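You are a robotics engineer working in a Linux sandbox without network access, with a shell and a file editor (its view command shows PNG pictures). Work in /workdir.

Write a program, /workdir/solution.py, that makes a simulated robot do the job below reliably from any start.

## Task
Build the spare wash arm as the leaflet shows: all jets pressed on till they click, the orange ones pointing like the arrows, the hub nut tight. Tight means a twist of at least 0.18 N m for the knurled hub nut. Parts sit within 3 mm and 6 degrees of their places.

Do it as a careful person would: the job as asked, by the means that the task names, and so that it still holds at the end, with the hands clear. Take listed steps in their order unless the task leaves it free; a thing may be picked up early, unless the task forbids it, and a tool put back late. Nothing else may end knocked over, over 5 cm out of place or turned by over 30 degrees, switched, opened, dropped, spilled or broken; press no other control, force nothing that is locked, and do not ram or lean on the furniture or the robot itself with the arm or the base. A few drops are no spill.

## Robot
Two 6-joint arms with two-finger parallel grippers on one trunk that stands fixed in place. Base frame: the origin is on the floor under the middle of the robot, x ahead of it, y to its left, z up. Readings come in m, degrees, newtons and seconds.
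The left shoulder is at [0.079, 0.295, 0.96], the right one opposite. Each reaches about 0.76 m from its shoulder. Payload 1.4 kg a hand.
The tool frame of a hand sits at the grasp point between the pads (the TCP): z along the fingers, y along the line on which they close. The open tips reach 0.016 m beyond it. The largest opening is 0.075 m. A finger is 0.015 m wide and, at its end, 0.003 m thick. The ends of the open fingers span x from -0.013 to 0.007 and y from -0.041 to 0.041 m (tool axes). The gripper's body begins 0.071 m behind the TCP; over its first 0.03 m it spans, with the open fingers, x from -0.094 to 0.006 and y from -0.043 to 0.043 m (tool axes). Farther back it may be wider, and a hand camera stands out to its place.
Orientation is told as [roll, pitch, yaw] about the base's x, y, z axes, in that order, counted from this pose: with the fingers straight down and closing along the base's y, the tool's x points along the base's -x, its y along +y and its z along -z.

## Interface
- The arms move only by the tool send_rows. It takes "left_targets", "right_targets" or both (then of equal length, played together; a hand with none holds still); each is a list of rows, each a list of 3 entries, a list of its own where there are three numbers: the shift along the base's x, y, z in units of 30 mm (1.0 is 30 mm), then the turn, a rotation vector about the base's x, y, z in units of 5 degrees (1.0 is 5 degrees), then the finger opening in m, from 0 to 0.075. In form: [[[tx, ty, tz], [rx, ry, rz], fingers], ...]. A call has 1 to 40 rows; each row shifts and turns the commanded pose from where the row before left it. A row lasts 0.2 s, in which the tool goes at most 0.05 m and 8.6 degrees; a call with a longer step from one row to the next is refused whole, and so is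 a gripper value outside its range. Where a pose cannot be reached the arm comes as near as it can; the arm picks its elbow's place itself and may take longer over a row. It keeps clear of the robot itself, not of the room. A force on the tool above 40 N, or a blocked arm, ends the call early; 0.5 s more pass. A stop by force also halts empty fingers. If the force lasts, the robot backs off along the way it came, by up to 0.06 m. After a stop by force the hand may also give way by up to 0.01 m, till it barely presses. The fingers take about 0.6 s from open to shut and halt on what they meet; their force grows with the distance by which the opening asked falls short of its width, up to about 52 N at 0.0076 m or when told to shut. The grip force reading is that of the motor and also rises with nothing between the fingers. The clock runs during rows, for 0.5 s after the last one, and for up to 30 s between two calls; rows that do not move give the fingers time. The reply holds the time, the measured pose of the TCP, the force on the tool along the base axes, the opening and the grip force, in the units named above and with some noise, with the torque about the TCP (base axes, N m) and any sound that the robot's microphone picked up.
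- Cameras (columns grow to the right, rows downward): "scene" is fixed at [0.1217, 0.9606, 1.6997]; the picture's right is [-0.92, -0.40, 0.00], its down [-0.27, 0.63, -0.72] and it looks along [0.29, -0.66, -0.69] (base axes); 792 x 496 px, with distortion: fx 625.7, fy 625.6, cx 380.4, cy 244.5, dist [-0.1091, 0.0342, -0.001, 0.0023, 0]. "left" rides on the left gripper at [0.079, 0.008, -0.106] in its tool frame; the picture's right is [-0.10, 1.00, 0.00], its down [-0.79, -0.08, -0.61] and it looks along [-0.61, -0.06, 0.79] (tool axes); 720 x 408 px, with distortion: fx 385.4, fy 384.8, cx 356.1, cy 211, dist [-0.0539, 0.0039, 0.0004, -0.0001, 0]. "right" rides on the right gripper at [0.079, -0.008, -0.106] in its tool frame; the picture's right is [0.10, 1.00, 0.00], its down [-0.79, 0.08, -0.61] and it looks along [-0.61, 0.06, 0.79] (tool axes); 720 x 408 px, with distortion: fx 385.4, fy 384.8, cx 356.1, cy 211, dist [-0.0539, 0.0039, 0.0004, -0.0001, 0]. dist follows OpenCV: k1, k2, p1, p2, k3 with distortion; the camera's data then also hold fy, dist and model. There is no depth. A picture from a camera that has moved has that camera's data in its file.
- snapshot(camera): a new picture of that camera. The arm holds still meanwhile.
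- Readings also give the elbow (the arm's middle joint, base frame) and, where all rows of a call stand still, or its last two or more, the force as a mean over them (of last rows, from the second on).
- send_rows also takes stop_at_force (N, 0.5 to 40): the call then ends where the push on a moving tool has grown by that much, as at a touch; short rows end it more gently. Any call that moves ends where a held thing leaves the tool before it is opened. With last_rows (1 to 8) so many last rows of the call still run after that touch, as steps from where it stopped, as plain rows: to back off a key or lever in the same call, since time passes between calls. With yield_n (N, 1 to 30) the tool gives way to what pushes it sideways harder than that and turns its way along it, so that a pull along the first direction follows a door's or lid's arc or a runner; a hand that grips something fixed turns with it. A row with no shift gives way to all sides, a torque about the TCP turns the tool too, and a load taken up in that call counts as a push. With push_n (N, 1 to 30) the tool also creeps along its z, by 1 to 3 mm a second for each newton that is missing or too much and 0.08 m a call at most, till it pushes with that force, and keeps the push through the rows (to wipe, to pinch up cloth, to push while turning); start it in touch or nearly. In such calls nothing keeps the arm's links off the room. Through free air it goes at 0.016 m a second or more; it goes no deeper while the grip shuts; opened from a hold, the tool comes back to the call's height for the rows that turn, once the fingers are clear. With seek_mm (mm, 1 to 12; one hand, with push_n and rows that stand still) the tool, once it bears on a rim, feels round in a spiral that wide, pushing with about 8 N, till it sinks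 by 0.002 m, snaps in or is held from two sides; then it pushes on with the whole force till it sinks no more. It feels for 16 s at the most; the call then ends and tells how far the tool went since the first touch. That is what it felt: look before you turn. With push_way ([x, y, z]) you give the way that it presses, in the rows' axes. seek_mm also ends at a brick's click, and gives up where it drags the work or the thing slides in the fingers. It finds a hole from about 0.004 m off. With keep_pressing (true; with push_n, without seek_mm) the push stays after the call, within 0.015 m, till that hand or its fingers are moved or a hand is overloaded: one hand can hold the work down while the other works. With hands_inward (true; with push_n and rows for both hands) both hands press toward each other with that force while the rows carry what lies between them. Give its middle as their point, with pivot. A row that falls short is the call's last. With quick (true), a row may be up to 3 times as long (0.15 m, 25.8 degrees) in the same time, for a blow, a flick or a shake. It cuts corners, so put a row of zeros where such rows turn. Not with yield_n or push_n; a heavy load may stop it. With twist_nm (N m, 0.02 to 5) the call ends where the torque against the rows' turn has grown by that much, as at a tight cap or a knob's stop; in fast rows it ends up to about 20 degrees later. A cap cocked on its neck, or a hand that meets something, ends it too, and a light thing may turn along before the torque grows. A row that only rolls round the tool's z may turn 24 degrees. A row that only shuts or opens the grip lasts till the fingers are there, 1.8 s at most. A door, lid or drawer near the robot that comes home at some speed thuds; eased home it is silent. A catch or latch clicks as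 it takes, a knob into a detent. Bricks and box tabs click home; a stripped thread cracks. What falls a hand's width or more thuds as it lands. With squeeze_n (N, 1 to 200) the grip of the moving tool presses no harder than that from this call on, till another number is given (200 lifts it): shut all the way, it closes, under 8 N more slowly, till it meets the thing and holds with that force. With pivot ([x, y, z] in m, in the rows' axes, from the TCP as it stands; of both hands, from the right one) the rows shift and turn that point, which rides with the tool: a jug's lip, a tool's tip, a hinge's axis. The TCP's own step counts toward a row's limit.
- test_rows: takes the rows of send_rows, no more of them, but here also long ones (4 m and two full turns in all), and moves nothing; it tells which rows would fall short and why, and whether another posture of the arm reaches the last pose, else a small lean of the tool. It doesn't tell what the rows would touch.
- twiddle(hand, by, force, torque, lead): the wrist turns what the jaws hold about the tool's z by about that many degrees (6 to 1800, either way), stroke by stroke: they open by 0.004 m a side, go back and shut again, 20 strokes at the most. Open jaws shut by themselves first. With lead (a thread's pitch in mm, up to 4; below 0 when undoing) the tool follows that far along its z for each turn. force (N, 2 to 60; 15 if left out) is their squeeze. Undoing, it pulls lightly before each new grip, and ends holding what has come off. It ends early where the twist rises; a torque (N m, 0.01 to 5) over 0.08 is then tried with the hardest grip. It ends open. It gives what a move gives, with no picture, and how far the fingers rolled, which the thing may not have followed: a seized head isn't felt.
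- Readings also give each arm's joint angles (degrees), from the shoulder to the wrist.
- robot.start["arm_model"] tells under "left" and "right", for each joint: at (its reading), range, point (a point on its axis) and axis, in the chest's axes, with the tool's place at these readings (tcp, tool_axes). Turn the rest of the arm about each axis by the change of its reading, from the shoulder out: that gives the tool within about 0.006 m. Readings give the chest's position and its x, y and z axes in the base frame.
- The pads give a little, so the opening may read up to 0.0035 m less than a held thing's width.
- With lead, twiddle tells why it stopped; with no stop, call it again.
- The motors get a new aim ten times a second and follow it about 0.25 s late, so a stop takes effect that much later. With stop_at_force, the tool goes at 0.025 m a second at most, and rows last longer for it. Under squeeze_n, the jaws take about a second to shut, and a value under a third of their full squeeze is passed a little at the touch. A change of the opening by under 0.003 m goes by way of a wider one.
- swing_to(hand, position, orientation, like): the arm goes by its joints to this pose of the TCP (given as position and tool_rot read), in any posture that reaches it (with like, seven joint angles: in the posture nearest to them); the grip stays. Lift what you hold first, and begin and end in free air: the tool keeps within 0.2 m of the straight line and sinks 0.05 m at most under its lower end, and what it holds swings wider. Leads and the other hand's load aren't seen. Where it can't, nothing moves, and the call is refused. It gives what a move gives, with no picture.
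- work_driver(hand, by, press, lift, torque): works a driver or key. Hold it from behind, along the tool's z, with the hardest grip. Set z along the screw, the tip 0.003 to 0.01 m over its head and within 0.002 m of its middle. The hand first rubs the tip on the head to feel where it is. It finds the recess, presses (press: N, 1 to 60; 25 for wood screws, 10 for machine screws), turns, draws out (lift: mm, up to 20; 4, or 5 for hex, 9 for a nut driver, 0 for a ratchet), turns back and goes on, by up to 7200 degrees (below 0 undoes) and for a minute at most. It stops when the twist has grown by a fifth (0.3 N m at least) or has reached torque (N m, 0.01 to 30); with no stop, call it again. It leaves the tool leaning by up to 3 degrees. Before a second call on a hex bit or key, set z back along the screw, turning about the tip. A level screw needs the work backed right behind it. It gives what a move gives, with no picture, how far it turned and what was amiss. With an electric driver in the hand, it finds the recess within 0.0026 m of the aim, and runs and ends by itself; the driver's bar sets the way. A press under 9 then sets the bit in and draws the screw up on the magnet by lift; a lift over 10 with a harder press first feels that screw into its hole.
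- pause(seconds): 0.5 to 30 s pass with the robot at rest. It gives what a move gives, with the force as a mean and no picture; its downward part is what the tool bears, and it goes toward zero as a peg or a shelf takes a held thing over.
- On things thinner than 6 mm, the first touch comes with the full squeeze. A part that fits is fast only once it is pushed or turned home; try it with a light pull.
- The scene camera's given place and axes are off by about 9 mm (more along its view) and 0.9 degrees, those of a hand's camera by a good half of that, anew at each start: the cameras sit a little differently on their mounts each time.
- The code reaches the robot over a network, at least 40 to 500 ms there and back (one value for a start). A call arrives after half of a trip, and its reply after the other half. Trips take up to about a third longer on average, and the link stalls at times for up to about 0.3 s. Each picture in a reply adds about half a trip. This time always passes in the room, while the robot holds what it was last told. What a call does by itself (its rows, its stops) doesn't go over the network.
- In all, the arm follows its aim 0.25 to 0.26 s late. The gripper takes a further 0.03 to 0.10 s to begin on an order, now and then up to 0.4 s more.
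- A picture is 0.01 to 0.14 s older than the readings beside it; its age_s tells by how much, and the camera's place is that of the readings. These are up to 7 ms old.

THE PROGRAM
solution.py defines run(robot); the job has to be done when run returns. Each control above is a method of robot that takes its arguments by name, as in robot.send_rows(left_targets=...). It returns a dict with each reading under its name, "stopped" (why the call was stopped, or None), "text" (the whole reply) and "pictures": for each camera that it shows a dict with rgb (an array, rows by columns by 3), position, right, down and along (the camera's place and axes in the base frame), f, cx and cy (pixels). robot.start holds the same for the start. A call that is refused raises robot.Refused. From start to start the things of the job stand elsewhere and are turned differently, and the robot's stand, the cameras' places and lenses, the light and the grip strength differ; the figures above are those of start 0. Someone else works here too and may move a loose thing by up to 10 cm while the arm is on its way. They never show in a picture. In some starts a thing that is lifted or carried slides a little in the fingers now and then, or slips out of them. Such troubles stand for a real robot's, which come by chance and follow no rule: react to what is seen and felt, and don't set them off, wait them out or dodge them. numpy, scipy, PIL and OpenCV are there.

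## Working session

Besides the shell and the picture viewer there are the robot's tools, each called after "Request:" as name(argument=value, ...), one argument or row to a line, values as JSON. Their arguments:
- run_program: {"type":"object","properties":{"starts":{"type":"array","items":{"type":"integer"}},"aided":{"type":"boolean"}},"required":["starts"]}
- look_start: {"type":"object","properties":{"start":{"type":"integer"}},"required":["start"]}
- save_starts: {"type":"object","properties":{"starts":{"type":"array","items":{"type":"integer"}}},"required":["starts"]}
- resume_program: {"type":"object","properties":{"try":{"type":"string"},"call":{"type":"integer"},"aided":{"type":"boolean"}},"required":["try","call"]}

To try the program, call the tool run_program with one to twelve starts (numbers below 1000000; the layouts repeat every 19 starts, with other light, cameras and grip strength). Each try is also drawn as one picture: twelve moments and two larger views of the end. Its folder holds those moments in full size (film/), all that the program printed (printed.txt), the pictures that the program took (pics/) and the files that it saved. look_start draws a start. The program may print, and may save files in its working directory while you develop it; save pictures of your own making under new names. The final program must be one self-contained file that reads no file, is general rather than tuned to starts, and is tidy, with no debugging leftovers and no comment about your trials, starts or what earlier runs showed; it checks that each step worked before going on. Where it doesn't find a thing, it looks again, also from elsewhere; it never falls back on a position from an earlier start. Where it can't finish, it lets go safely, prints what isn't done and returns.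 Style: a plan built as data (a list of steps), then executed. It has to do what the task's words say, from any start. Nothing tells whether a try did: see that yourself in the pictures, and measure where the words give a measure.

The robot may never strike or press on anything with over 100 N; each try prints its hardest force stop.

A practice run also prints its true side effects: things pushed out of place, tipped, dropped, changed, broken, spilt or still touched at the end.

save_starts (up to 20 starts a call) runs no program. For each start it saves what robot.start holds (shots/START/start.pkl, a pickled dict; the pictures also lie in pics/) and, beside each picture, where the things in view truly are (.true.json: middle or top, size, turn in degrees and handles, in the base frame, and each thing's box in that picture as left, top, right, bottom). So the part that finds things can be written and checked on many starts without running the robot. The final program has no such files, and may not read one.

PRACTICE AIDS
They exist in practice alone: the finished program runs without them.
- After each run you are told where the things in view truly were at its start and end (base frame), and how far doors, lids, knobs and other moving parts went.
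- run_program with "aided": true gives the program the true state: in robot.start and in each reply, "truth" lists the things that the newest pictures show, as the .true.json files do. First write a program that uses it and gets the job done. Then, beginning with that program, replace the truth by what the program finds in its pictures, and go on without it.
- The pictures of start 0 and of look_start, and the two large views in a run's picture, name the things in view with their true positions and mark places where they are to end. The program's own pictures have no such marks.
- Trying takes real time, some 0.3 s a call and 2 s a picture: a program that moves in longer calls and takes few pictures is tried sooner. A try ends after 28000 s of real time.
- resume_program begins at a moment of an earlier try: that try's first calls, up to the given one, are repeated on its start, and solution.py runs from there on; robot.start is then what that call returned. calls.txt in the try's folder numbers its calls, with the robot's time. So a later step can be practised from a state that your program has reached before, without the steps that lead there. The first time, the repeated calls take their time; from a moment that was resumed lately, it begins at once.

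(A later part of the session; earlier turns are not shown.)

```bash
cd /workdir/dev; cat p9_skills.py
```

```text
# ---------------------------------------------------------------- going places and looking round

# Points to look at, in the board's axes for the right hand: a first round, and one for what that has missed.
FIRST_ROUND = [(0.14, -0.13), (0.1, 0.01), (0.3, 0.01), (0.34, -0.13)]
SECOND_ROUND = [(0.0, -0.1), (0.0, 0.07), (0.2, 0.1), (0.43, 0.03), (0.43, -0.12), (0.22, -0.08)]
OVERVIEWS = [((0.38, 0.14, 1.0), -0.25, 0.1), ((0.48, 0.08, 1.0), -0.3, 0.35), ((0.34, 0.2, 1.02), 0.0, 0.0)]


def go(bench, hand, goal):
    if "board" in bench.found:
        hand.follow(route(hand, room_on(bench), goal))
    else:
        hand.follow(swing(hand, hand.tool, goal))


def park(bench, hand):
    if not hand.parked:
        go(bench, hand, pose((0.27, hand.sign * 0.36, 0.98), tool_axes(0, 0)))
        hand.parked = True


def travel(bench, hand, goal):
    """Takes a hand to a pose, with the other one out of its way."""
    for other in bench.hands:
        if other is not hand:
            park(bench, other)
    go(bench, hand, goal)


def overview_pose(hand, position, yaw, tilt):
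    return pose(np.multiply(position, (1, hand.sign, 1)), tool_axes(hand.sign * yaw, tilt))


def find_work(bench, hand):
    """Looks from above till the board and the wash arm are made out."""
    for view in OVERVIEWS:
        travel(bench, hand, overview_pose(hand, *view))
        picture = bench.look(hand)
        if {"board", "wash"} <= picture.made_out:
            return bench.take_stock(picture)
        if "board" in picture.made_out:
            bench.found.discard("wash")
    raise Trouble("the board and the wash arm were not made out")


def look_at(bench, hand, point, on_deck=False):
    travel(bench, hand, view_pose(hand, point, 0.33, bench.board[2, 3] + 0.12))
    picture = bench.look(hand)
    bench.take_stock(picture, on_deck)
    return picture


def survey(bench, hand):
    """Measures a hand's camera and joints, and notes the parts on its side."""
    fits = []
    for view in OVERVIEWS:
        travel(bench, hand, overview_pose(hand, *view))
        fits.append(hand.find_fingers())
        if fits[-1].support > 0.8:
            break
    hand.mount = inv(max(fits, key=lambda fit: fit.support).place)
    find_work(bench, hand)
    for along, across in FIRST_ROUND:
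        look_at(bench, hand, apply(bench.board, (-hand.sign * along, across, 0)))


def look_for(bench, kind):
    """Looks round, nearest first, till all parts of a kind are noted."""
    for on_deck, views in enumerate((FIRST_ROUND, SECOND_ROUND + FIRST_ROUND)):
        for hand in sorted(bench.hands, key=lambda hand: hand.parked):
            points = [apply(bench.board, (-hand.sign * along, across, 0)) for along, across in views]
            for point in sorted(points, key=lambda point, start=hand.tool[:3, 3]: np.linalg.norm(point - start)):
                if len(bench.parts(kind)) >= max(bench.wanted(kind) - bench.missing[kind], 1):
                    return
                look_at(bench, hand, point, on_deck)
    bench.missing[kind] = bench.wanted(kind) - len(bench.parts(kind))
    if not bench.parts(kind):
        raise Trouble(f"no {kind.name} was found")


# ---------------------------------------------------------------- picking up and setting down

def aim_again(bench, hand, part, goal):
    """A closer look at the part that is to be picked up; gives it, and the grasp moved along with it."""
    picture = bench.look(hand)
    seen = make_out(picture, part.kind, middle_of(part.kind, part.place), bench.height_at, part)
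    bench.forget(part)
    if seen:
        bench.note(seen)
        step = gap(part.place, seen.place)
        if np.linalg.norm(step[:3]) < 0.012 and np.linalg.norm(step[3:6 if part.kind is DRIVE_JET else 5]) < 0.3 and seen.stance == part.stance:
            turn = wrap(heading_of(seen.place) - heading_of(part.place)) if part.kind is DRIVE_JET or part.stance == "lying" else 0
            return seen, flat_pose(*middle_of(part.kind, seen.place), turn) @ shifted(goal, -middle_of(part.kind, part.place))
    bench.take_stock(picture)
    raise Trouble(f"the {part.kind.name} does not lie as noted")


def settle(hand, goal, tolerance, free=True):
    """Brings the fingertips to their goal; tells how far off they are at last."""
    for tries in range(5):
        error = np.linalg.norm((apply(hand.tool, UP * TIP) - apply(goal, UP * TIP)) @ goal[:3, :3] * (1, 0.6, 1))
        if error < tolerance or tries == 4:
            return error
        hand.trim(goal, UP * TIP, (1, 1, 1, 0.02, 0.02, 0.02), free)


def back_off(hand, height):
    hand.line(raised(hand, hand.tool, hand.tool[2, 3] + height))


def pick(bench, move, part):
    hand, kind, goal = move.hand, part.kind, move.tool
    hand.opening = move.opening
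    travel(bench, hand, backed_off(goal))
    part, goal = aim_again(bench, hand, part, goal)
    hand.line(shifted(goal, UP * 0.025))
    part, goal = aim_again(bench, hand, part, goal)
    hand.line(goal, 0.008)
    if settle(hand, goal, 0.0015) > 0.004:
        raise Trouble(f"the fingers did not get down to the {kind.name}")
    if kind.height < 0.01 and hand.tool[2, 3] > goal[2, 3] - 0.0005:
        hand.lean_on(0.003)
    held = inv(hand.tool) @ part.place
    hand.grip(0.0)
    if not 2 * kind.radius - 0.005 < hand.width < move.opening - 0.009:
        hand.grip(move.opening)
        raise Trouble(f"the fingers missed the {kind.name}")
    held = shifted(held, -middle_of(kind, held) * (0, 1, 0))
    hand.load = Load(kind, held, held)
    for each in bench.hands:
        each.snaps = 0
    bench.forget(part)
    back_off(hand, 0.03)


def let_go(hand):
    hand.relax()
    hand.load = None
    hand.grip(min(hand.width + 0.014, WIDEST))


def set_down(bench, hand, axes, spot):
    kind, spot = hand.load.kind, apply(inv(bench.board), spot)

    def goal():
        tool = rest_pose(kind, hand.load.place, axes, apply(bench.board, spot))
        return shifted(tool, UP * max(-room_on(bench).clearance(tool[None], hand_points(hand.width))[0][0], 0))

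    travel(bench, hand, shifted(goal(), UP * 0.025))
    bench.look(hand)
    hand.line(goal(), 0.008)
    if hand.tool[2, 3] > goal()[2, 3] + 0.001:
        hand.lean_on(0.004)
    middle = middle_of(kind, hand.tool @ hand.load.place)
    let_go(hand)
    start = hand.tool
    hand.follow(between(start, shifted(start, UP * 0.025), (0.3, 0.6, 1)) + between(shifted(start, UP * 0.025), backed_off(start), (0.3, 0.6, 1)))
    picture = bench.look(hand)
    seen = make_out(picture, kind, middle, bench.height_at)
    if seen:
        bench.note(seen)
    else:
        bench.take_stock(picture)


def tell_ends(bench, part):
    """Looks at an end of a round jet that lies on its side, since from above both ends look alike."""
    middle, axis = middle_of(part.kind, part.place), part.place[:3, 2]
    hand = bench.nearest_hand(middle)
    travel(bench, hand, view_pose(hand, middle, 0.28, bench.board[2, 3] + 0.09, (axis - UP, -axis - UP)))
    picture = bench.look(hand)
    seen = make_out(picture, part.kind, middle_of(part.kind, part.place), bench.height_at, part)
    bench.forget(part)
    if not seen:
        bench.take_stock(picture)
        raise Trouble(f"the {part.kind.name} does not lie as noted")
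    bench.note(seen)
    return seen


def relay(bench, part, seat, reserved=()):
    if part.kind is ROUND_JET and part.stance == "lying":
        part = tell_ends(bench, part)
    move = relay_move(bench, part, seat, reserved)
    pick(bench, move, part)
    set_down(bench, move.hand, move.end_axes, move.spot)


def recover(bench):
    """After a trouble: frees the hands, with no part left in them."""
    for hand in bench.hands:
        if not hand.parked and "board" in bench.found:
            hand.relax()
            if hand.opening == 0 and (not hand.load or hand.snaps):
                let_go(hand)
            room = room_on(bench)
            if np.minimum(*room.clearance(hand.tool[None], hand_points(hand.width, hand.load)))[0] < 0.02:
                back_off(hand, 0.055)
    for hand in sorted(bench.hands, key=lambda hand: hand.parked):
        if "board" in bench.found and "wash" not in bench.found:
            find_work(bench, hand)
        if hand.load:
            set_down(bench, hand, *nearest_rest(bench, hand))


# ---------------------------------------------------------------- drawing the wash arm near

HUB = Kind("hub", HUB_RADIUS, 0.016, 0.0, 0.0, "grey")


def take_hold(bench, kind, place, stations=()):
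    """Closes a hand round something on the wash arm, in a way that also works at the stations; gives that hand."""
    moves = []
    for hand in bench.hands:
        tables = [grasp_table(hand, room_on(bench, wash=wash), kind, wash @ place) for wash in (bench.wash, *stations)]
        cost = sum(table.cost for table in tables) + nozzle_cost(kind)
        best = best_of(cost)
        moves.append((cost[best], hand, inv(bench.wash) @ tables[0].tools[best], tables[0].openings[best]))
    cost, hand, grasp, opening = min(moves, key=lambda move: move[0])
    if cost > NEVER:
        raise Trouble(f"the {kind.name} cannot be reached")
    hand.opening = opening
    travel(bench, hand, backed_off(bench.wash @ grasp))
    bench.watch(hand)
    hand.line(shifted(bench.wash @ grasp, UP * 0.025))
    bench.watch(hand)
    hand.line(bench.wash @ grasp, 0.008)
    settle(hand, bench.wash @ grasp, 0.0015)
    held = inv(hand.tool) @ bench.wash @ place
    hand.grip(0.0)
    bench.belief.loosen("wash", 0.001, 0.5)
    if abs(hand.width - 2 * kind.radius) > 0.005:
        raise Trouble(f"the fingers missed the {kind.name}")
    return hand, shifted(held, -middle_of(kind, held) * (0, 1, 0))


def slide_wash(bench, station):
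    """Takes the wash arm by its hub, or by the nut on it, and slides it to a station."""
    stack = [seat[2, 3] + kind.height for kind, seat in bench.mounted if kind.bore]
    kind, handle = (HUB, pose(UP * max([0.034] + stack))) if bench.wanted(NUT) else bench.mounted[-1]
    hand, held = take_hold(bench, kind, handle, [station])
    try:
        hand.line(station @ handle @ inv(held), 0.006, free=False)
    finally:
        now = hand.tool @ held @ inv(handle)
        bench.belief.put("wash", now[0, 3], now[1, 3], yaw_of(now))
        bench.belief.loosen("wash", 0.003, 2)
    let_go(hand)
    back_off(hand, 0.045)
    bench.watch(hand)


def draw_near(bench, points, tilt, spare):
    """Slides the wash arm till these points of it are in reach with the fingers leaned by tilt, or spare more."""
    station = None
    for _ in range(14):
        if within_reach(bench, bench.wash[None], points, tilt + spare, 0)[0] and abs(np.sin(yaw_of(inv(bench.board) @ bench.wash))) < 0.4:
            return
        for kind in filter(bench.wanted, STOCK):
            look_for(bench, kind)
        station = best_station(bench, points, tilt) if station is None else station
        in_the_way = blockers(bench, station)
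        if in_the_way:
            part = min(in_the_way, key=lambda part: part.place[0, 3])
            along = 0 if part.kind.bore else 0.12 * np.sign(apply(inv(station), part.place[:3, 3])[0])
            lane = [post for wash in between(bench.wash, station, np.linspace(0, 1, 6)) for post in wash_posts(wash, [])]
            relay(bench, part, station @ seat_for(bench, part.kind, along, DECK), lane)
        else:
            slide_wash(bench, station)
            station = None
    raise Trouble("the wash arm could not be brought within reach")


def reach_pegs(bench, spare_degrees=5):
    free = [along for along in INNER_PEGS + OUTER_PEGS if all(seat[0, 3] != along for _, seat in bench.mounted)]
    draw_near(bench, [(along, 0, 0.05) for along in free], np.radians(25), np.radians(spare_degrees))


def reach_hub(bench, spare_degrees=0):
    draw_near(bench, [(0, 0, 0.065)], 0.0, np.radians(spare_degrees))


def keep_in_reach(bench, kind):
    """Draws the wash arm near again if it has come to lie too far off for a kind of part."""
    if kind.bore:
        reach_hub(bench, spare_degrees=25)
    else:
        reach_pegs(bench, spare_degrees=10)


# ---------------------------------------------------------------- fitting the parts

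# Where to aim beside the seat, in the tool's axes, each time that a part has met the rim.
FEELERS = np.array([(0, 0, 0), (0, 0, 0), (1.5, 0, 0), (-1.5, 0, 0), (0, 1.5, 0), (0, -1.5, 0)]) / 1000
CENTRING = (1, 1, 0.3, 0.02, 0.02, 0.005)
ENTERED = 0.005


def seat_for(bench, kind, along, height):
    return flat_pose(along, 0, height, arrow_heading(along, bench.sense) if kind is DRIVE_JET else 0)


def rim_over(kind, seat):
    """How high the top of the peg or the hub stands over a seat."""
    return (HUB_TOP if kind.bore else PEG_TOP) - seat[2, 3]


class Fitting:
    """A held part on its way down a peg or the hub."""

    def __init__(self, bench, hand, seat, yaw):
        self.bench, self.hand, self.seat, self.yaw, self.kind = bench, hand, seat, yaw, hand.load.kind
        self.rim, self.aside = rim_over(self.kind, seat), np.zeros(3)

    def target(self, height=0.0):
        return shifted(self.bench.wash @ self.seat, self.aside + UP * height)

    def goal(self, height):
        target, back = self.target(height), inv(self.hand.load.place)
        spin = 0 if self.kind is DRIVE_JET else self.yaw - tool_yaw(target @ back)
        return target @ flat_pose(0, 0, 0, spin) @ back

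    def offset(self):
        """The step from the seat to the held part."""
        return gap(self.target(), self.hand.tool @ self.hand.load.place)

    def entered(self):
        return self.offset()[2] < self.rim - ENTERED or self.bench.clicked

    def look(self):
        if "load" not in self.bench.watch(self.hand).made_out:
            raise Trouble(f"the {self.kind.name} was not made out in the fingers")

    def step_to(self, height, free=True):
        weights = CENTRING[:5] + (0.03,) if self.kind is DRIVE_JET else CENTRING
        self.hand.trim(self.goal(height), self.hand.load.place[:3, 3], weights, free)

    def line_up(self, free):
        self.hand.line(self.goal(self.rim + 0.014), 0.008, free)
        self.look()
        for height in (0.009, 0.005):
            self.step_to(self.rim + height)
        self.look()
        for _ in range(5):
            offset = self.offset()
            if np.hypot(*offset[:2]) < 0.001 and (self.kind is not DRIVE_JET or abs(offset[5]) < np.radians(1.5)):
                break
            self.step_to(self.rim + 0.004)

    def enter(self):
        """Gets the part over the rim of its peg or the hub."""
        travel(self.bench, self.hand, self.goal(self.rim + 0.03))
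        self.look()
        tips = apply(inv(self.hand.load.place), FINGER_PAD[:2])[:, 2].min()
        if tips < (-0.003 if self.kind.bore else 0.0) or max(shortfall(self.hand, self.goal(h)) for h in (0, self.rim + 0.014)) > 0.05:
            raise Trouble(f"the {self.kind.name} sits badly in the fingers")
        for number, feeler in enumerate(FEELERS):
            self.aside = self.hand.tool[:3, :3] @ feeler * (1, 1, 0)
            self.line_up(free=number == 0)
            self.step_to(self.rim - ENTERED, free=False)
            for _ in range(3):
                if not self.entered():
                    self.hand.lean_on(0.004)
            self.bench.belief.loosen("wash", 0.001, 0.5)
            if self.entered():
                return
        raise Trouble(f"the {self.kind.name} did not go on")

    def press(self, done, most):
        """Presses in small steps till done, with no more than so many newtons."""
        for _ in range(14):
            if done() or self.hand.push > most:
                break
            self.hand.lean_on(0.005)
        return done()

    def click_home(self):
        self.press(lambda: self.bench.clicked and self.hand.push > 8, 25)
        if not self.bench.clicked and self.offset()[2] > 0.002:
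            raise Trouble(f"the {self.kind.name} did not click")

    def slide_home(self):
        if self.kind is not NUT:
            self.hand.line(self.goal(0), 0.006, free=False)
        low = self.rim - ENTERED if self.kind is NUT else 0.002
        if not self.press(lambda: self.offset()[2] < low and self.hand.push > 4, 14):
            raise Trouble(f"the {self.kind.name} stuck on the hub")


def fetch(bench, kind, seat):
    """Gets a part into a hand so that it can go on its seat."""
    for _ in range(5):
        look_for(bench, kind)
        part = min(bench.parts(kind), key=lambda part: apply(inv(bench.wash), part.place[:3, 3])[0])
        move = direct_move(bench, part, bench.wash @ seat)
        if move.cost < NEVER:
            pick(bench, move, part)
            return Fitting(bench, move.hand, seat, tool_yaw(move.end_axes))
        relay(bench, part, bench.wash @ seat)
    raise Trouble(f"the {kind.name} could not be brought within reach")


def part_on(bench, kind, seat):
    """Looks at a peg or the hub from aslant; gives the place of the part that is on it, or None."""
    point = apply(bench.wash, seat[:3, 3])
    hand = bench.nearest_hand(point)
    travel(bench, hand, view_pose(hand, point, 0.25, bench.board[2, 3] + 0.11, circle(0.7, 24)[0] - UP))
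    picture = bench.watch(hand)
    for share, looseness in ((0, 1), (0.4, 1), (0.8, 1), (1, 3)):
        higher = shifted(seat, UP * share * rim_over(kind, seat))
        step = bench.inspect(picture, kind, higher, looseness)
        if step is not None:
            return higher @ nudge(step)
    return None


def is_down(kind, seat, place):
    """Whether a part has gone as far down its peg or the hub as it should by pressing."""
    allowed = rim_over(kind, seat) - ENTERED + 0.002 if kind is NUT else 0.003 if kind.bore else 0.0015
    return place is not None and place[2, 3] - seat[2, 3] < allowed


def put_on(bench, kind, seat, left):
    """Takes a part, loose or left on its peg or the hub, and presses it down; gives its place as then seen, or None."""
    if left is None:
        keep_in_reach(bench, kind)
        fitting = fetch(bench, kind, seat)
    else:
        hand, held = take_hold(bench, kind, left)
        hand.load = Load(kind, held, held)
        fitting = Fitting(bench, hand, seat, tool_yaw(hand.tool))
    if left is None or not fitting.entered():
        fitting.enter()
    if kind.bore:
        fitting.slide_home()
    else:
        fitting.click_home()
    felt = shifted(seat, UP * fitting.offset()[2] * (kind is NUT))
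    let_go(fitting.hand)
    bench.belief.loosen("wash", 0.0015, 0.7)
    bench.mounted.append((kind, felt))
    try:
        back_off(fitting.hand, 0.055 if kind.bore else 0.04)
        step = bench.inspect(bench.watch(fitting.hand), kind, felt)
    finally:
        bench.mounted.pop()
    return None if step is None else felt @ nudge(step)


def fit_part(bench, kind, along, height):
    """Puts a part on its seat and makes sure that it is there."""
    seat = seat_for(bench, kind, along, height)
    place = part_on(bench, kind, seat) if bench.retrying else None
    if not (is_down(kind, seat, place) if kind.bore else bench.clicked):
        place = put_on(bench, kind, seat, place)
        if not is_down(kind, seat, place) and (kind.bore or not bench.clicked):
            raise Trouble(f"the {kind.name} does not sit on its place")
    bench.mounted.append((kind, shifted(seat, UP * (place[2, 3] - height)) if kind is NUT else seat))
    for hand in bench.hands:
        hand.snaps = 0


def turn_test(bench, along):
    seat = seat_for(bench, DRIVE_JET, along, DECK)
    for angle in (10, -10):
        place = part_on(bench, DRIVE_JET, seat)
        print("before", np.degrees(gap(seat, place)[5]), np.degrees(yaw_of(bench.wash)))
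        hand, held = take_hold(bench, DRIVE_JET, place)
        hand.line(bench.wash @ place @ flat_pose(0, 0, 0, np.radians(angle)) @ inv(held), 0.006, free=False)
        print(hand.reply["text"])
        let_go(hand)
        bench.belief.loosen("wash", 0.005, 3)
        back_off(hand, 0.04)
        print("after", np.degrees(bench.inspect(bench.watch(hand), DRIVE_JET, seat)[5]), np.degrees(yaw_of(bench.wash)))


# ---------------------------------------------------------------- tightening the nut

FIRM = 0.42  # N m as read: well above what the task asks, even with the wrist's own friction taken off
STROKE = 170


def measure_nut(bench, hand):
    """Looks at the nut between the open fingers and notes its height on the hub."""
    kind, seat = bench.mounted[-1]
    step = bench.inspect(bench.watch(hand), kind, seat)
    if step is None:
        raise Trouble("the nut is not seen on the hub")
    bench.mounted[-1] = kind, shifted(seat, UP * step[2])
    return seat[2, 3] + step[2]


def wind_up(hand, room_left):
    """Turns on in small steps till the twist is firm; gives the twist reached."""
    twists = [0.0, 0.0]
    for _ in range(min(int(room_left / 1.5), 20)):
        hand.roll(1.5, 2)
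        twists.append(hand.twist)
        if min(twists[-2:]) > FIRM or twists[-1] > 1.5 * FIRM:
            break
    return min(twists[-2:])


def stroke(hand, nearly_down):
    """Turns the held nut on by a stroke, or back where it binds too early; gives the twist reached."""
    hand.lean_on(0.028)
    first = hand.joints[5]
    if hand.roll(STROKE, 5, twist_nm=0.15):
        return 0.0
    turned = abs(np.degrees(hand.joints[5] - first))
    if not nearly_down:
        hand.roll(-turned - 20, 5, twist_nm=0.5)
        return 0.0
    hand.lean_on(0.028)
    return wind_up(hand, STROKE + 20 - turned)


def tighten(bench, height):
    """Screws the nut down stroke by stroke, pressing on it so that the wash arm stays put."""
    reach_hub(bench)
    hand = bench.nearest_hand(bench.wash[:3, 3])

    def goal():
        towards = bench.wash[:3, 3] - hand.linkage.foot
        return pose(apply(bench.wash, (0, 0, height + 0.005 + TIP)), tool_axes(np.arctan2(towards[1], towards[0]) + np.radians(STROKE / 2), 0))

    hand.opening = 2 * NUT.radius + 0.014
    travel(bench, hand, raised(hand, goal(), goal()[2, 3] + 0.03))
    for _ in range(14):
        nearly_down = measure_nut(bench, hand) < height + 0.005
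        hand.line(goal(), 0.008)
        settle(hand, goal(), 0.0012)
        hand.grip(0.0)
        if abs(hand.width - 2 * NUT.radius) > 0.004:
            raise Trouble("the fingers missed the nut")
        twist = stroke(hand, nearly_down)
        let_go(hand)
        bench.belief.loosen("wash", 0.002, 2)
        if twist > FIRM:
            back_off(hand, 0.04)
            if measure_nut(bench, hand) > height + 0.003:
                raise Trouble("the nut jams before it is down")
            print(f"The hub nut holds {twist:.2f} N m.")
            return
        hand.line(goal())
    raise Trouble("the nut does not get tight")


def clear_hands(bench):
    for hand in bench.hands:
        park(bench, hand)
```

```bash
cd /workdir/dev; cat load.py exp2.py t38.py t39.py smoke.py bed.py; cat sub.py
```

```text
import glob,pickle,time,sys,os
os.environ['OMP_NUM_THREADS']='1';os.environ['OPENBLAS_NUM_THREADS']='1'
for _f in sorted(glob.glob('/workdir/dev/p[0-9]*_*.py')):
    if not _f.endswith('0.py'): exec(compile(open(_f).read(),_f,'exec'))
np.set_printoptions(precision=2,suppress=True,linewidth=200)
def draw(pic,model,place,z=1,im=None,col=(255,0,255)):
    if im is None: im=cv2.resize(np.ascontiguousarray(pic.rgb[...,::-1]).astype(np.uint8),None,fx=z,fy=z,interpolation=cv2.INTER_CUBIC)
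    for u in pic.outline(model,place)[1]: cv2.circle(im,tuple(int(round(v)) for v in (u+.5)*z-.5),0 if z<3 else 1,col,-1)
    return im
def crop(im,c,r):
    im=cv2.copyMakeBorder(im,r,r,r,r,cv2.BORDER_CONSTANT); x,y=int(np.clip(c[0],0,im.shape[1]-2*r)),int(np.clip(c[1],0,im.shape[0]-2*r))
    return im[y:y+2*r,x:x+2*r].copy()
def grid(ims,n,out='/tmp/a.png'):
    ims=list(ims)
    while len(ims)%n: ims.append(ims[0]*0)
    cv2.imwrite(out,np.vstack([np.hstack(ims[i:i+n]) for i in range(0,len(ims),n)]))
import copy
def _plain(o):
    if isinstance(o,Kind): return ('KIND',o.name)
    if isinstance(o,(Sighting,Load)): return (type(o).__name__,[_plain(v) for v in o])
    if isinstance(o,tuple): return ('T',[_plain(v) for v in o])
    if isinstance(o,list): return [_plain(v) for v in o]
    if isinstance(o,dict) and NUT in o: return ('KINDS',list(o.values()))
    return copy.deepcopy(o)
def _back(o):
    if isinstance(o,tuple):
        if o[0]=='KINDS': return dict(zip(STOCK,o[1]))
        if o[0]=='KIND': return [k for k in STOCK if k.name==o[1]][0]
        v=[_back(x) for x in o[1]];return tuple(v) if o[0]=='T' else globals()[o[0]](*v)
    if isinstance(o,list): return [_back(v) for v in o]
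    return copy.deepcopy(o)
def dump(b):
    f=lambda o,no:{k:_plain(v) for k,v in o.__dict__.items() if k not in no}
    d=dict(bench=f(b,('belief','hands')),belief=f(b.belief,('linkages',)),hands=[f(h,('robot','belief','linkage','reply')) for h in b.hands])
    for h,e in zip(b.hands,d['hands']): e['reply']={k:v for k,v in h.reply.items() if k!='pictures'}
    return d
def restore(b,d):
    for o,e in zip([b,b.belief]+b.hands,[d['bench'],d['belief']]+d['hands']): o.__dict__.update({k:_back(v) for k,v in e.items()})
    return b
def records(folder):
    out=[]
    with open(folder+'/states.pkl','rb') as f:
        while True:
            try: out.append(pickle.load(f))
            except Exception: return out
class Still:
    def __init__(s,start): s.start=start
def looks(folder):
    """Yields (record, bench before the look, hand, picture data) of a run."""
    import json
    R=records(folder);F=sorted((f for f in glob.glob(folder+'/pics/*.png') if '/000_' not in f),key=lambda f:int(os.path.basename(f).split('_')[0]))
    F=F[len(F)-max([r['k'] for r in R if r['what']=='look']+[0]):] if R[0].get('resumed') else F
    for r in R[1:]:
        if r['what']!='look': continue
        def get(r=r):
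            f=F[r['k']-1];data=json.load(open(f[:-3]+'json'));data['rgb']=cv2.imread(f)[...,::-1].copy()
            robot=Still(R[0]['start']);robot.snapshot=lambda camera:dict(text='',pictures={camera:data})
            b=restore(Bench(robot),r['state']);return b,b.hands[r['side']=='right']
        yield r,get
exec(open('/workdir/dev/load.py').read())
REC=[];rng=np.random.default_rng(1)
class Spy:
    def __init__(s,robot):
        s.robot=robot;s.start=robot.start;s.Refused=robot.Refused;s.cmd={k:read_pose(robot.start,k) for k in('left','right')};s.L={k:Linkage(robot.start,k) for k in s.cmd};s.tag=''
    def send_rows(s,**k):
        side='left' if 'left_targets' in k else 'right';path=[]
        for sh,tu,_ in k[side+'_targets']:
            c=s.cmd[side];s.cmd[side]=pose(c[:3,3]+np.array(sh)*.03,rot(np.radians(np.array(tu)*5))@c[:3,:3]);path.append(s.L[side].inverse(s.cmd[side]))
        r=s.robot.send_rows(**k);REC.append(dict(side=side,cmd=np.array(path),q=s.L[side].inverse(read_pose(r,side)),tag=s.tag,stop=r['stopped'],t=r['time_s'],F=r[side+'_ft_force']));return r
def run(robot):
    spy=Spy(robot);b=Bench(spy);errs=[]
    for h in b.hands:
        for n in range(5):
            r,a,t=((.5,.1,15),(.56,.35,25),(.45,.5,0),(.57,0,30),(.52,.25,20))[n]
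            p=h.linkage.foot*(1,1,0)+(r*np.cos(a),-h.sign*r*np.sin(a),0.84);g=pose(p,tool_axes(-h.sign*a,np.radians(t)));g=raised(h,g,0.84);goal=lambda z:shifted(g,UP*z)
            spy.tag='go';h.follow(swing(h,h.tool,goal(.03)))
            for rep in range(2):
                spy.tag='line';h.line(goal(.014),.008);spy.tag='trim'
                for z in (.009,.005,.004,-.005):
                    h.trim(goal(z),UP*.01,CENTRING);e=(apply(h.tool,UP*.01)-apply(goal(z),UP*.01))*1e3;errs.append(np.hypot(*e[:2]))
        h.follow(swing(h,h.tool,pose((0.27,h.sign*0.36,0.98),tool_axes(0,0))))
    e=np.reshape(errs,(-1,4));print('rms',np.sqrt((e**2).mean(0)),'>1.5',(e>1.5).mean(0))
    pickle.dump(REC,open('rec.pkl','wb'))
import pickle,numpy as np,glob
np.set_printoptions(precision=2,suppress=True,linewidth=200)
R=pickle.load(open('/workdir/runs/021_start20/rec.pkl','rb'))
for a,b in list(zip(R,R[1:]))[10:33]:
    print(b['tag'][:4].ljust(4),len(b['cmd']),' | '.join(f'{np.degrees(b["cmd"][-1,j]-a["q"][j]):6.2f} {np.degrees(b["q"][j]-a["q"][j]):6.2f} {np.degrees(b["cmd"][-1,j]-b["q"][j]):5.2f}' for j in range(5)))
import pickle,numpy as np,glob,cv2
from scipy.optimize import least_squares
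np.set_printoptions(precision=2,suppress=True,linewidth=200)
im=np.full((800,1500,3),255,np.uint8);RES=[]
for d in sorted(glob.glob('/workdir/runs/021_*')):
  R=pickle.load(open(d+'/rec.pkl','rb'))
  for side in('left','right'):
    S=[r for r in R if r['side']==side];P=[(a,b) for a,b in zip(S,S[1:])];grp=np.cumsum([b['tag']=='go' for a,b in P]);k=np.array([b['tag']!='go' for a,b in P])
    u=np.degrees([b['cmd'][-1]-a['q'] for a,b in P])[k];dq=np.degrees([b['q']-a['q'] for a,b in P])[k];grp=grp[k];out=[];res=[]
    for j in range(5):
        f=lambda v:(lambda x:np.sign(x)*np.maximum(abs(x)-v[0],0))(u[:,j]-v[1+grp])-dq[:,j]
        v=least_squares(f,np.r_[.3,[np.mean((u-dq)[grp==g,j]) for g in range(5)]]).x;out.append(f'{v[0]:.2f} b{v[1:].mean():.2f}±{v[1:].std():.2f} r{f(v).std():.2f}');res.append(f(v))
        for x,y in zip(u[:,j]-v[1+grp],dq[:,j]): cv2.circle(im,(int(250+500*(j%3)+100*np.clip(x,-2.4,2.4)),int(200+400*(j//3)-100*np.clip(y,-1.9,1.9))),2,(200,0,0),-1)
    RES.append(np.array(res).T);print(d[-7:],side[0],' | '.join(out))
for j in range(5): cx,cy=250+500*(j%3),200+400*(j//3);cv2.line(im,(cx-240,cy),(cx+240,cy),0);cv2.line(im,(cx,cy-190),(cx,cy+190),0)
cv2.imwrite('/tmp/a.png',im);RES=np.vstack(RES);print(np.corrcoef(RES.T));print('lag',[np.corrcoef(RES[1:,j],RES[:-1,j])[0,1].round(2) for j in range(5)])
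# replays a recorded run's pictures against a kinematic stand-in, to catch crashes before a real try
import runpy,os,sys,pickle,glob,json,cv2,numpy as np
os.makedirs('/tmp/smoke',exist_ok=True);os.chdir('/tmp/smoke')
exec(open('/workdir/dev/load.py').read())
d='/workdir/runs/018_start4';start=records(d)[0]['start']
class R:
    Refused=type('Refused',(Exception,),{});n=0
    def __init__(s): s.start=start
    def send_rows(s,**k):
        s.n+=1
        if s.n>6: print('smoke ok',flush=True);os._exit(0)
        return dict(start,stopped=None,text='')
    def snapshot(s,camera): return dict(start,text='')
runpy.run_path('/workdir/solution.py')['run'](R())
exec(open('/workdir/dev/load.py').read())
import warnings
def true_wash(r):
    W=[t for t in r['truth'] if 'wash arm' in t['name']]
    return W and flat_pose(*W[0]['centre'][:2],0.748,np.radians(W[0]['yaw']))
def truths(r,kind): return [t for t in r['truth'] if kind.name in t['name']]
def centre(kind,place): return apply(place,(0.0053*(kind is DRIVE_JET),0,kind.height/2))
def cases(pattern,want,step=1):
    out=[]
    for d in sorted(glob.glob('/workdir/runs/'+pattern)):
        for r,get in list(looks(d)):
            if want(r): out.append((d,r,get))
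    return out[::step]
def held(r): return r['state']['hands'][r['side']=='right']['load'] is not None and 'watch' in r['caller']
def eval_held(C,show=False):
    E={}
    for d,r,get in C:
        b,h=get();p=b.look(h);k=h.load.kind;W=true_wash(r)
        if not len(W) or 'wash' not in p.made_out: continue
        est=inv(b.wash)@h.tool@h.load.place;c=centre(k,est)
        T=min(truths(r,k),key=lambda t:np.linalg.norm(apply(inv(W),t['centre'])-c),default=None)
        if not T: continue
        e=(inv(h.tool)@b.wash)[:3,:3]@(c-apply(inv(W),T['centre']));e=rot((0,0,-tool_yaw(h.tool)))@b.wash[:3,:3]@(c-apply(inv(W),T['centre']))*1e3
        yaw=np.degrees(wrap(yaw_of(est)+yaw_of(W)-np.radians(T['yaw']-90))) if k is DRIVE_JET else 0
        row=[*e,np.degrees(lean_of(est))-T['tilt'],yaw,'load' in p.made_out];E.setdefault(k.name,[]).append(row)
        if show and (np.hypot(*e[:2])>2 or abs(row[3])>3 or abs(yaw)>3.5 or not row[-1]): print('  ',d[-8:],r['n'],k.name,np.array(row),T['tilt'])
    for k,v in E.items(): v=np.array(v);print(f'{k:15s}',len(v),'mean',v.mean(0),'sd',v.std(0)[:5],'max',np.abs(v).max(0)[:5])
def eval_sight(C,show=False):
    E={}
    for d,r,get in C:
        b,h=get();p=b.look(h);B=[t for t in r['truth'] if 'board' in t['name']]
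        if not B or not b.parts(): continue
        B=flat_pose(*B[0]['centre'][:2],0.748,np.radians(B[0]['yaw']));q=min(b.parts(),key=lambda q:np.linalg.norm(q.place[:3,3]-apply(h.tool,UP*0.05)));k=q.kind
        s=make_out(p,k,middle_of(k,q.place),b.height_at,q)
        if not s: print('  none',d[-8:],r['n'],k.name);continue
        c=centre(k,inv(b.board)@s.place);T=min(truths(r,k),key=lambda t:np.linalg.norm(apply(inv(B),t['centre'])-c),default=None)
        if not T: continue
        e=rot((0,0,-tool_yaw(h.tool)))@b.board[:3,:3]@(c-apply(inv(B),T['centre']))*1e3
        yaw=np.degrees(wrap(yaw_of(inv(b.board)@s.place)+yaw_of(B)-np.radians(T['yaw']-90))) if k is DRIVE_JET else 0
        row=[*e,np.degrees(lean_of(s.place))-T['tilt'],yaw,s.score];E.setdefault(k.name,[]).append(row)
        if show and (np.linalg.norm(e)>3 or abs(row[3])>5 or abs(yaw)>3.5 or s.score<0.6): print('  ',d[-8:],r['n'],k.name,s.stance,np.array(row),T['tilt'])
    for k,v in E.items(): v=np.array(v);print(f'{k:15s}',len(v),'mean',v.mean(0),'sd',v.std(0),'max',np.abs(v).max(0)[:5])
def eval_wash(C):
    S={'wash':[],'board':[]}
    old=Bench.fit
    def fit(s,h,p,n):
        f=old(s,h,p,n);f.count>25 and S[n].append(f.support);return f
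    Bench.fit=fit
    for d,r,get in C: b,h=get();b.look(h)
    Bench.fit=old
    for n,v in S.items(): print(n,len(v),np.percentile(v,[0,2,10,25,50,90]))
def anyc(**k): ANY_CONTRAST[:]=[dict(black=0.7,**k).get(n,0) for n in TONES];print('==',k)
def sub(f,a,b,n=1):
    f='/workdir/dev/'+f;s=open(f).read();assert a in s,(f,a);assert n==0 or s.count(a)==1,(f,a,s.count(a));open(f,'w').write(s.replace(a,b))
```

```bash
cd /workdir/dev; cat p8_ways.py p8a_choices.py
```

```text
# ---------------------------------------------------------------- room to move

YAWS, TILTS = np.radians(np.arange(0, 360, 10)), np.radians(np.arange(-30, 55, 5))
AXES = tool_axes(YAWS[:, None], TILTS[None, :])


def poses(matrices, positions):
    result = np.zeros(np.broadcast_shapes(np.shape(matrices)[:-2], np.shape(positions)[:-1]) + (4, 4))
    result[..., :3, :3], result[..., :3, 3], result[..., 3, 3] = matrices, positions, 1
    return result


def hand_points(openings, load=None):
    """Balls that cover a hand and its load, as rows of a middle (in the tool's axes) and a radius; a set for each opening."""
    lines = [np.linspace(a, b, 3)[:2] for line in (FINGER_OUTER, FINGER_PAD, FINGER_BACK) for a, b in zip(line, line[1:])]
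    finger = np.vstack(lines + [FINGER_OUTER[-1], FINGER_BACK[-1]])
    fingers = np.vstack([finger_points(finger, side, 0) for side in (-1, 1)])
    body = [(x, y, z, 0.01) for x in (-0.094, -0.06, -0.027, 0.006) for y in (-0.043, 0, 0.043) for z in (-0.071, -0.1)]
    camera = [(0.079, 0, -0.106, 0.032), (0.04, 0, -0.115, 0.02)]
    held = apply(load.place, part_hull(load.kind)[::2]) if load else np.empty((0, 3))
    balls = np.vstack([np.c_[fingers, 0.06 * (TIP - fingers[:, 2])], body, camera, np.c_[held, np.zeros(len(held))]])
    parting = np.zeros_like(balls)
    parting[:len(fingers), 1] = np.sign(fingers[:, 1]) / 2
    return balls + np.reshape(openings, (-1, 1, 1)) * parting


def part_posts(kind, place):
    """Upright posts that cover a part, as rows of x, y, radius and the height of the top."""
    middle = middle_of(kind, place)
    posts = [(*middle[:2], kind.radius + 0.003 * np.sin(lean_of(place)), middle[2] + half_height(kind, place))]
    if kind is DRIVE_JET:
        nozzle = apply(place, (0.0155, 0, 0.0115))
        posts.append((*nozzle[:2], 0.0065, nozzle[2] + 0.005))
    return posts


def wash_posts(wash, mounted):
    along = np.linspace(-0.187, 0.187, 23)
    posts = [(x, blade_width(x), DECK) for x in along] + [(0, HUB_RADIUS, HUB_TOP)]
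    posts += [(x, PEG_RADIUS, PEG_TOP) for x in INNER_PEGS + OUTER_PEGS]
    posts = [(*apply(wash, (x, 0, 0))[:2], radius, wash[2, 3] + top) for x, radius, top in posts]
    return posts + [post for kind, seat in mounted for post in part_posts(kind, wash @ seat)]


class Room:
    """The board, the table and what stands on them, as things to keep clear of."""

    def __init__(self, board, posts):
        self.board, self.posts = board, np.array(posts).reshape(-1, 4)

    def clearance(self, tools, balls):
        """For each tool pose, how far the balls stay from the ground, and how far from everything else."""
        points = balls[..., :3] @ np.swapaxes(tools[:, :3, :3], 1, 2) + tools[:, None, :3, 3]
        radii = balls[0, :, 3]
        floor = (points[..., 2] - ground(self.board, points, 0.002) - radii).min(axis=1)
        local = apply(inv(self.board), points)
        rest = (np.minimum(BOARD_HALF[1] + 0.02 - local[..., 1], BOARD_HALF[0] + 0.3 - np.abs(local[..., 0])) - radii).min(axis=1)
        for x, y, radius, top in self.posts:
            near = np.flatnonzero(np.hypot(tools[:, 0, 3] - x, tools[:, 1, 3] - y) < 0.2)
            if len(near):
                beside = np.hypot(points[near, :, 0] - x, points[near, :, 1] - y) - radius
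                rest[near] = np.minimum(rest[near], (np.maximum(beside, points[near, :, 2] - top + 0.004) - radii).min(axis=1))
        return floor, rest


def room_on(bench, but=None, wash=None):
    """The room that the bench leaves; one loose part may be left out, and the wash arm be thought elsewhere."""
    posts = wash_posts(bench.wash if wash is None else wash, bench.mounted) if "wash" in bench.found else []
    for part in bench.parts():
        if but is None or np.linalg.norm(part.place[:3, 3] - but.place[:3, 3]) > 0.012:
            posts += part_posts(part.kind, part.place)
    if "wash" not in bench.found:
        posts += [(*apply(bench.board, (x, 0, 0))[:2], 0.19, bench.board[2, 3] + HUB_TOP) for x in (-0.1, 0, 0.1)]
    return Room(bench.board, posts)


def shortfall(hand, tools):
    """How far these tool poses are from lying well within the arm's reach, in radians of its joints."""
    wrist = np.linalg.norm((tools[..., :3, 3] - 0.25 * tools[..., :3, 2] - hand.linkage.foot)[..., :2], axis=-1)
    return np.maximum(np.maximum(0.07 - hand.linkage.room(hand.joints_for(tools)), 3 * (0.17 - wrist)), 0)


def raised(hand, tool, height):
    """A pose over another one, drawn in toward the shoulder as far as the reach demands."""
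    inward = unit((hand.linkage.foot - tool[:3, 3]) * (1, 1, 0))
    options = poses(tool[:3, :3], tool[:3, 3] + UP * max(height - tool[2, 3], 0) + np.outer(np.arange(0, 0.12, 0.005), inward))
    return options[np.argmin(shortfall(hand, options))]


def swing(hand, start, end):
    """Poses along the way that takes the joints evenly from one pose to another."""
    first, last = hand.belief.true_joints(hand.side, np.array([start, end]))
    count = max(row_count(start, end, 0.03), int(np.degrees(np.abs(last - first).max()) / 6) + 1) + 1
    shares = np.arange(1, count + 1) / count
    shares = 0.6 * shares + 0.4 * (1 - np.cos(np.pi * shares)) / 2
    return [hand.belief.tool_at(hand.side, first + share * (last - first)) for share in shares]


def route(hand, room, goal):
    """The lowest way to a pose that keeps clear of everything."""
    start, balls = hand.tool, hand_points(max(hand.width, hand.opening), hand.load)

    def clearance(tools):
        return np.minimum(*room.clearance(np.array(tools), balls)).min()

    direct = swing(hand, start, goal)
    if clearance(direct) > np.clip(clearance([start, goal]) - 0.002, 0.01, 0.02):
        return direct
    for height in room.board[2, 3] + np.array([0.05, 0.07, 0.09, 0.11, 0.14, 0.18]):
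        over_start, over_goal = raised(hand, start, height), raised(hand, goal, height)
        across = [over_start] + swing(hand, over_start, over_goal)
        if clearance(across) > 0.02:
            break
    up, down = row_count(start, over_start, 0.02), row_count(over_goal, goal, 0.015)
    return between(start, over_start, np.arange(1, up) / up) + across + between(over_goal, goal, np.arange(1, down + 1) / down)


def view_pose(hand, point, distance, lowest, ways=(-UP,)):
    """A reachable pose from which the camera sees a point in the free part of its picture, looking about one of these ways."""
    sight = hand.mount[:3, :3] @ unit(np.array([0, -0.3, 1]))
    tools = poses(AXES, point - AXES @ (hand.mount[:3, 3] + distance * sight)).reshape(-1, 4, 4)
    slant = np.arccos((tools[:, :3, :3] @ sight @ unit(np.array(ways)).T).max(axis=1))
    turn = np.abs(wrap(np.arctan2(-tools[:, 0, 1], tools[:, 1, 1]) - np.arctan2(*(point - hand.linkage.foot)[1::-1]) / 2))
    cost = 30 * shortfall(hand, tools) + 100 * np.maximum(lowest - tools[:, 2, 3], 0) + np.maximum(slant, 0.2) + 0.4 * turn / len(ways)
    return raised(hand, tools[np.argmin(cost)], lowest)


# ---------------------------------------------------------------- choosing grasps, resting spots and the wash arm's station

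NEVER = 1000.0
STANDOFF = 0.07

# Tool poses, finger openings and costs, for each of YAWS (counted from the part's heading) and each of TILTS.
Grasps = namedtuple("Grasps", "tools openings cost")
# A grasp that was chosen, and the tool's axes and the spot at which the part is to be let go.
Move = namedtuple("Move", "cost hand tool opening end_axes spot", defaults=(None,))


def heading_of(place):
    """The way that a part's top points if it leans, else the way of its own x."""
    return np.arctan2(place[1, 2], place[0, 2]) if abs(place[2, 2]) < 0.99 else yaw_of(place)


def tool_yaw(axes):
    return np.arctan2(-axes[0, 1], axes[1, 1])


def grasp_poses(kind, middles, axes, upright=True):
    """The tool poses with these axes that hold a part low between the fingertips."""
    sine = -axes[..., 2, 0]
    across = 0.006 * sine - 0.001
    corner = np.maximum((FINGER_PAD[0, 0] - across) * sine, (FINGER_PAD[1, 0] - across) * sine)
    rise = (0.0008 if kind.bore else 0.004) + corner - (kind.height / 2 if upright else kind.radius)
    return poses(axes, middles + rise[..., None] * UP - across[..., None] * axes[..., 0] - TIP * axes[..., 2])


def backed_off(tools):
    return poses(tools[..., :3, :3], tools[..., :3, 3] - STANDOFF * tools[..., :3, 2])


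def reach_cost(hand, tools):
    joints = hand.joints_for(tools)
    cramped = np.maximum(1 - hand.linkage.room(joints) / 0.25, 0)
    return NEVER * (shortfall(hand, tools) > 0) + 3 * cramped ** 2 + 4 * tools[..., 2, 0] ** 2 + 0.3 * joints[..., 5] ** 2


def grasp_table(hand, room, kind, place, hover=0.025):
    """All ways to hold a part at a place."""
    tools = grasp_poses(kind, middle_of(kind, place), turns(UP, heading_of(place)) @ AXES, abs(place[2, 2]) > 0.7)
    hull = apply(place, part_hull(kind)) - tools[..., None, :3, 3]
    openings = np.minimum(2 * np.abs(hull @ tools[..., :3, 1:2]).max(axis=(-1, -2)) + 0.014, WIDEST)
    skew = np.abs(tools[..., :3, 1] @ place[:3, 2])
    cost = reach_cost(hand, tools) + 8 * skew + NEVER * (skew > 0.4)
    for other in (backed_off(tools), poses(tools[..., :3, :3], tools[..., :3, 3] + UP * hover)):
        cost += NEVER * (shortfall(hand, other) > 0.02)
    some = cost < NEVER
    if some.any():
        floor, rest = room.clearance(tools[some], hand_points(openings[some]))
        floor = np.minimum(floor, room.clearance(tools[some], hand_points(2 * kind.radius))[0])
        lift = np.maximum(0.0005 - floor, 0)
        tools[some, 2, 3] += lift
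        cost[some] += 4 * np.maximum(1 - rest / 0.012, 0) ** 2 + NEVER * (rest < 0.002)
        cost[some] += 10 * lift / kind.height + NEVER * (lift > 0.55 * kind.height)
    return Grasps(tools, openings, cost)


def best_of(costs):
    return np.unravel_index(np.argmin(costs), costs.shape)


def nozzle_cost(kind):
    """A drive jet goes on only with its nozzle standing out between the fingers."""
    return NEVER * (np.abs(np.sin(YAWS)) > 0.1)[:, None] * (kind is DRIVE_JET)


def seat_table(hand, room, kind, seat):
    """For each way of holding a part, the cost of bringing it to a seat, and the tool's axes there."""
    tools, _, cost = grasp_table(hand, room, kind, seat, hover=0.07 if kind.bore else 0.04)
    axes = tools[..., :3, :3]
    if kind is DRIVE_JET:
        return cost + nozzle_cost(kind), axes
    each = cost.argmin(axis=0), np.arange(len(TILTS))
    return np.broadcast_to(cost[each], cost.shape), np.broadcast_to(axes[each], axes.shape)


def direct_move(bench, part, seat):
    """The best way to take a part straight to its seat."""
    room, moves = room_on(bench, but=part), []
    for hand in bench.hands:
        tools, openings, cost = grasp_table(hand, room, part.kind, part.place)
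        seat_cost, axes = seat_table(hand, room, part.kind, seat)
        cost = cost + seat_cost + NEVER * (part.stance != "flat") + 0.5 * hand.parked
        best = best_of(cost)
        moves.append(Move(cost[best], hand, tools[best], openings[best], axes[best]))
    return min(moves, key=lambda move: move.cost)


def free_spots(room, kind, reserved=()):
    """Level spots on the board or the table with room for a part, and what speaks against each."""
    radius = 0.02 if kind is DRIVE_JET else kind.radius
    across = np.arange(radius + 0.012 - BOARD_HALF[1], 0.12, 0.02)
    local = np.stack(np.meshgrid(np.arange(-0.42, 0.43, 0.02), across, 0), axis=-1).reshape(-1, 3)
    spots = apply(room.board, local)
    spots[:, 2] = ground(room.board, spots)
    level = ground(room.board, spots, radius + 0.025) == ground(room.board, spots, -radius - 0.01)
    posts = np.vstack([room.posts, np.reshape(reserved, (-1, 4))])
    space = (np.linalg.norm(spots[:, None, :2] - posts[:, :2], axis=-1) - posts[:, 2]).min(axis=1) - radius
    cost = 4 * np.maximum(1 - space / 0.04, 0) ** 2 + 30 * np.maximum(-0.12 - local[:, 1], 0) + 0.5 * (np.abs(local[:, 0]) > BOARD_HALF[0])
    return spots[level & (space > 0.015)], cost[level & (space > 0.015)]


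def spot_table(hand, kind, spots):
    """The cost of holding a part at each spot, for each of YAWS and TILTS."""
    cost = np.full((len(spots),) + AXES.shape[:2], NEVER)
    near = np.linalg.norm((spots - hand.linkage.foot)[:, :2], axis=1) < 0.6
    tools = grasp_poses(kind, spots[near, None, None] + UP * kind.height / 2, AXES)
    cost[near] = reach_cost(hand, tools) + NEVER * (shortfall(hand, backed_off(tools)) > 0.02) + NEVER * (TILTS > 0.62)
    return cost


def onward_costs(spot_tables, held_costs):
    """For each spot and each heading of a part there, the least cost of what is next done with it."""
    return np.min([(np.roll(table, -turn, axis=1) + costs[turn]).min(axis=2)
                   for table, costs in zip(spot_tables, held_costs) for turn in range(len(YAWS))], axis=0)


def rest_pose(kind, held, axes, spot):
    """The tool pose with these axes that brings a held part down on a spot."""
    place = pose(matrix=axes) @ held
    return pose(spot + UP * half_height(kind, place) - middle_of(kind, place), axes)


def is_clear(hand, room, tool, opening):
    floor, rest = room.clearance(tool[None], hand_points(opening))
    return floor[0] > -0.003 and rest[0] > 0.006 and shortfall(hand, tool) < 0.02


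def relay_move(bench, part, seat, reserved=()):
    """The best way to set a part down elsewhere: upright if it can be, and so that it goes on to its seat from there."""
    kind, room = part.kind, room_on(bench, but=part)
    spots, spot_cost = free_spots(room, kind, reserved)
    tables = [spot_table(hand, kind, spots) for hand in bench.hands]
    detour = 25 + 30 * np.linalg.norm(spots - seat[:3, 3], axis=1)[:, None]
    when_upright = np.minimum(onward_costs(tables, [seat_table(hand, Room(room.board, []), kind, seat)[0] for hand in bench.hands]), detour)
    rightable = ((np.cos(YAWS) < -0.999)[:, None] & (TILTS > 0.5)) | ((np.cos(YAWS) > 0.999)[:, None] & (TILTS < -0.5))
    when_lying = 45 + np.minimum(onward_costs(tables, [NEVER * ~rightable] * 2), detour)
    yaws, options = np.arange(len(YAWS)), []
    for hand, table in zip(bench.hands, tables):
        grasps = grasp_table(hand, room, kind, part.place)
        pinch = 4.0 * (np.abs(grasps.tools[..., :3, 1] @ part.place[:3, 0]) > 0.25) * (kind is DRIVE_JET)
        leans = np.arccos(np.clip((part.place[:3, 2] @ grasps.tools[..., :3, :3]) @ AXES[0, :, 2].T, -1, 1))
        for ending, onward in ((6 * leans + NEVER * (leans > 0.62), when_upright), (NEVER * (np.abs(leans - np.pi / 2) > 0.5), when_lying)):
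            holding = (grasps.cost + pinch)[..., None] + ending
            for yaw in np.flatnonzero(holding.min(axis=(1, 2)) < NEVER):
                cost = table + holding[yaw].min(axis=0) + (onward[:, yaws - yaw] + spot_cost[:, None])[..., None]
                cost += (3 * np.linalg.norm(spots - part.place[:3, 3], axis=1) + 0.5 * hand.parked)[:, None, None]
                flat = cost.reshape(len(spots), -1)
                for spot in np.argsort(flat.min(axis=1))[:12]:
                    end = best_of(cost[spot])
                    start = yaw, holding[yaw, :, end[1]].argmin()
                    options.append(Move(cost[spot][end], hand, grasps.tools[start], grasps.openings[start], AXES[end], spots[spot]))
    for move in sorted(options, key=lambda move: move.cost):
        if move.cost < NEVER and is_clear(move.hand, room, rest_pose(kind, inv(move.tool) @ part.place, move.end_axes, move.spot), move.opening):
            return move
    raise Trouble(f"the {kind.name} cannot be reached")


def nearest_rest(bench, hand):
    """The tool's axes and the spot for setting a held part down close by."""
    kind, held, _ = hand.load
    room = room_on(bench)
    spots, spot_cost = free_spots(room, kind)
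    leans = np.arccos(np.clip(AXES[0, :, 2] @ held[:3, 2], -1, 1))
    cost = spot_table(hand, kind, spots) + 10 * leans + np.abs(wrap(YAWS - tool_yaw(hand.tool)))[:, None]
    cost += (spot_cost + 10 * np.linalg.norm(spots - hand.tool[:3, 3], axis=1))[:, None, None]
    options = [(AXES[best_of(cost[spot])], spots[spot]) for spot in np.argsort(cost.min(axis=(1, 2)))]
    return next((option for option in options if is_clear(hand, room, rest_pose(kind, held, *option), hand.width + 0.014)), options[0])


def span(hand, tilt, height):
    """How far from its shoulder a hand works at a height, with the fingers leaned by tilt."""
    distances = np.arange(0.4, 0.75, 0.002)
    tools = poses(tool_axes(0, tilt), hand.linkage.foot * (1, 1, 0) + np.outer(distances, (1, 0, 0)) + UP * height)
    return distances[shortfall(hand, tools) == 0].max(initial=0.4)


def within_reach(bench, washes, points, tilt, margin):
    """For each place of the wash arm, whether all these points of it are in some hand's reach."""
    places = np.asarray(points) @ np.swapaxes(washes[:, :3, :3], 1, 2) + washes[:, None, :3, 3]
    near = [np.linalg.norm((places - hand.linkage.foot)[..., :2], axis=-1) < span(hand, tilt, places[0, 0, 2]) - margin for hand in bench.hands]
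    return np.any(near, axis=0).all(axis=1)


def blockers(bench, station):
    """The loose parts in the wash arm's way to a station."""
    way, found = between(bench.wash, station, np.linspace(0, 1, 8)), []
    for part in bench.parts():
        posts = np.array(part_posts(part.kind, part.place))
        along, across = np.abs([apply(inv(wash), posts[:, :3])[:, :2] for wash in way]).T
        space = (np.maximum(across - blade_width(np.minimum(along, 0.2)), along - 0.2) - posts[:, 2:3]).min(axis=0)
        if space.min() < min(0.014, space[0] - 0.002):
            found.append(part)
    return found


def best_station(bench, points, tilt):
    """A place for the wash arm, along the board, with these points in reach and little in the way."""
    yaw = yaw_of(bench.wash) - wrap(2 * (yaw_of(bench.wash) - yaw_of(bench.board))) / 2
    local = np.stack(np.meshgrid(np.arange(-0.17, 0.171, 0.01), np.arange(-0.145, 0.1, 0.005), 0), axis=-1).reshape(-1, 3)
    stations = poses(rot((0, 0, yaw)), apply(bench.board, local))
    stations = stations[within_reach(bench, stations, points, tilt, 0.008)]
    if not len(stations):
        raise Trouble("no place on the board is near enough")
    cost = 10 * np.linalg.norm(stations[:, :3, 3] - bench.wash[:3, 3], axis=1)
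    cost += 15 * np.maximum(np.abs(apply(inv(bench.board), stations[:, :3, 3])[:, 0]) - 0.075, 0)
    return stations[np.argmin(cost + [len(blockers(bench, station)) for station in stations])]
```

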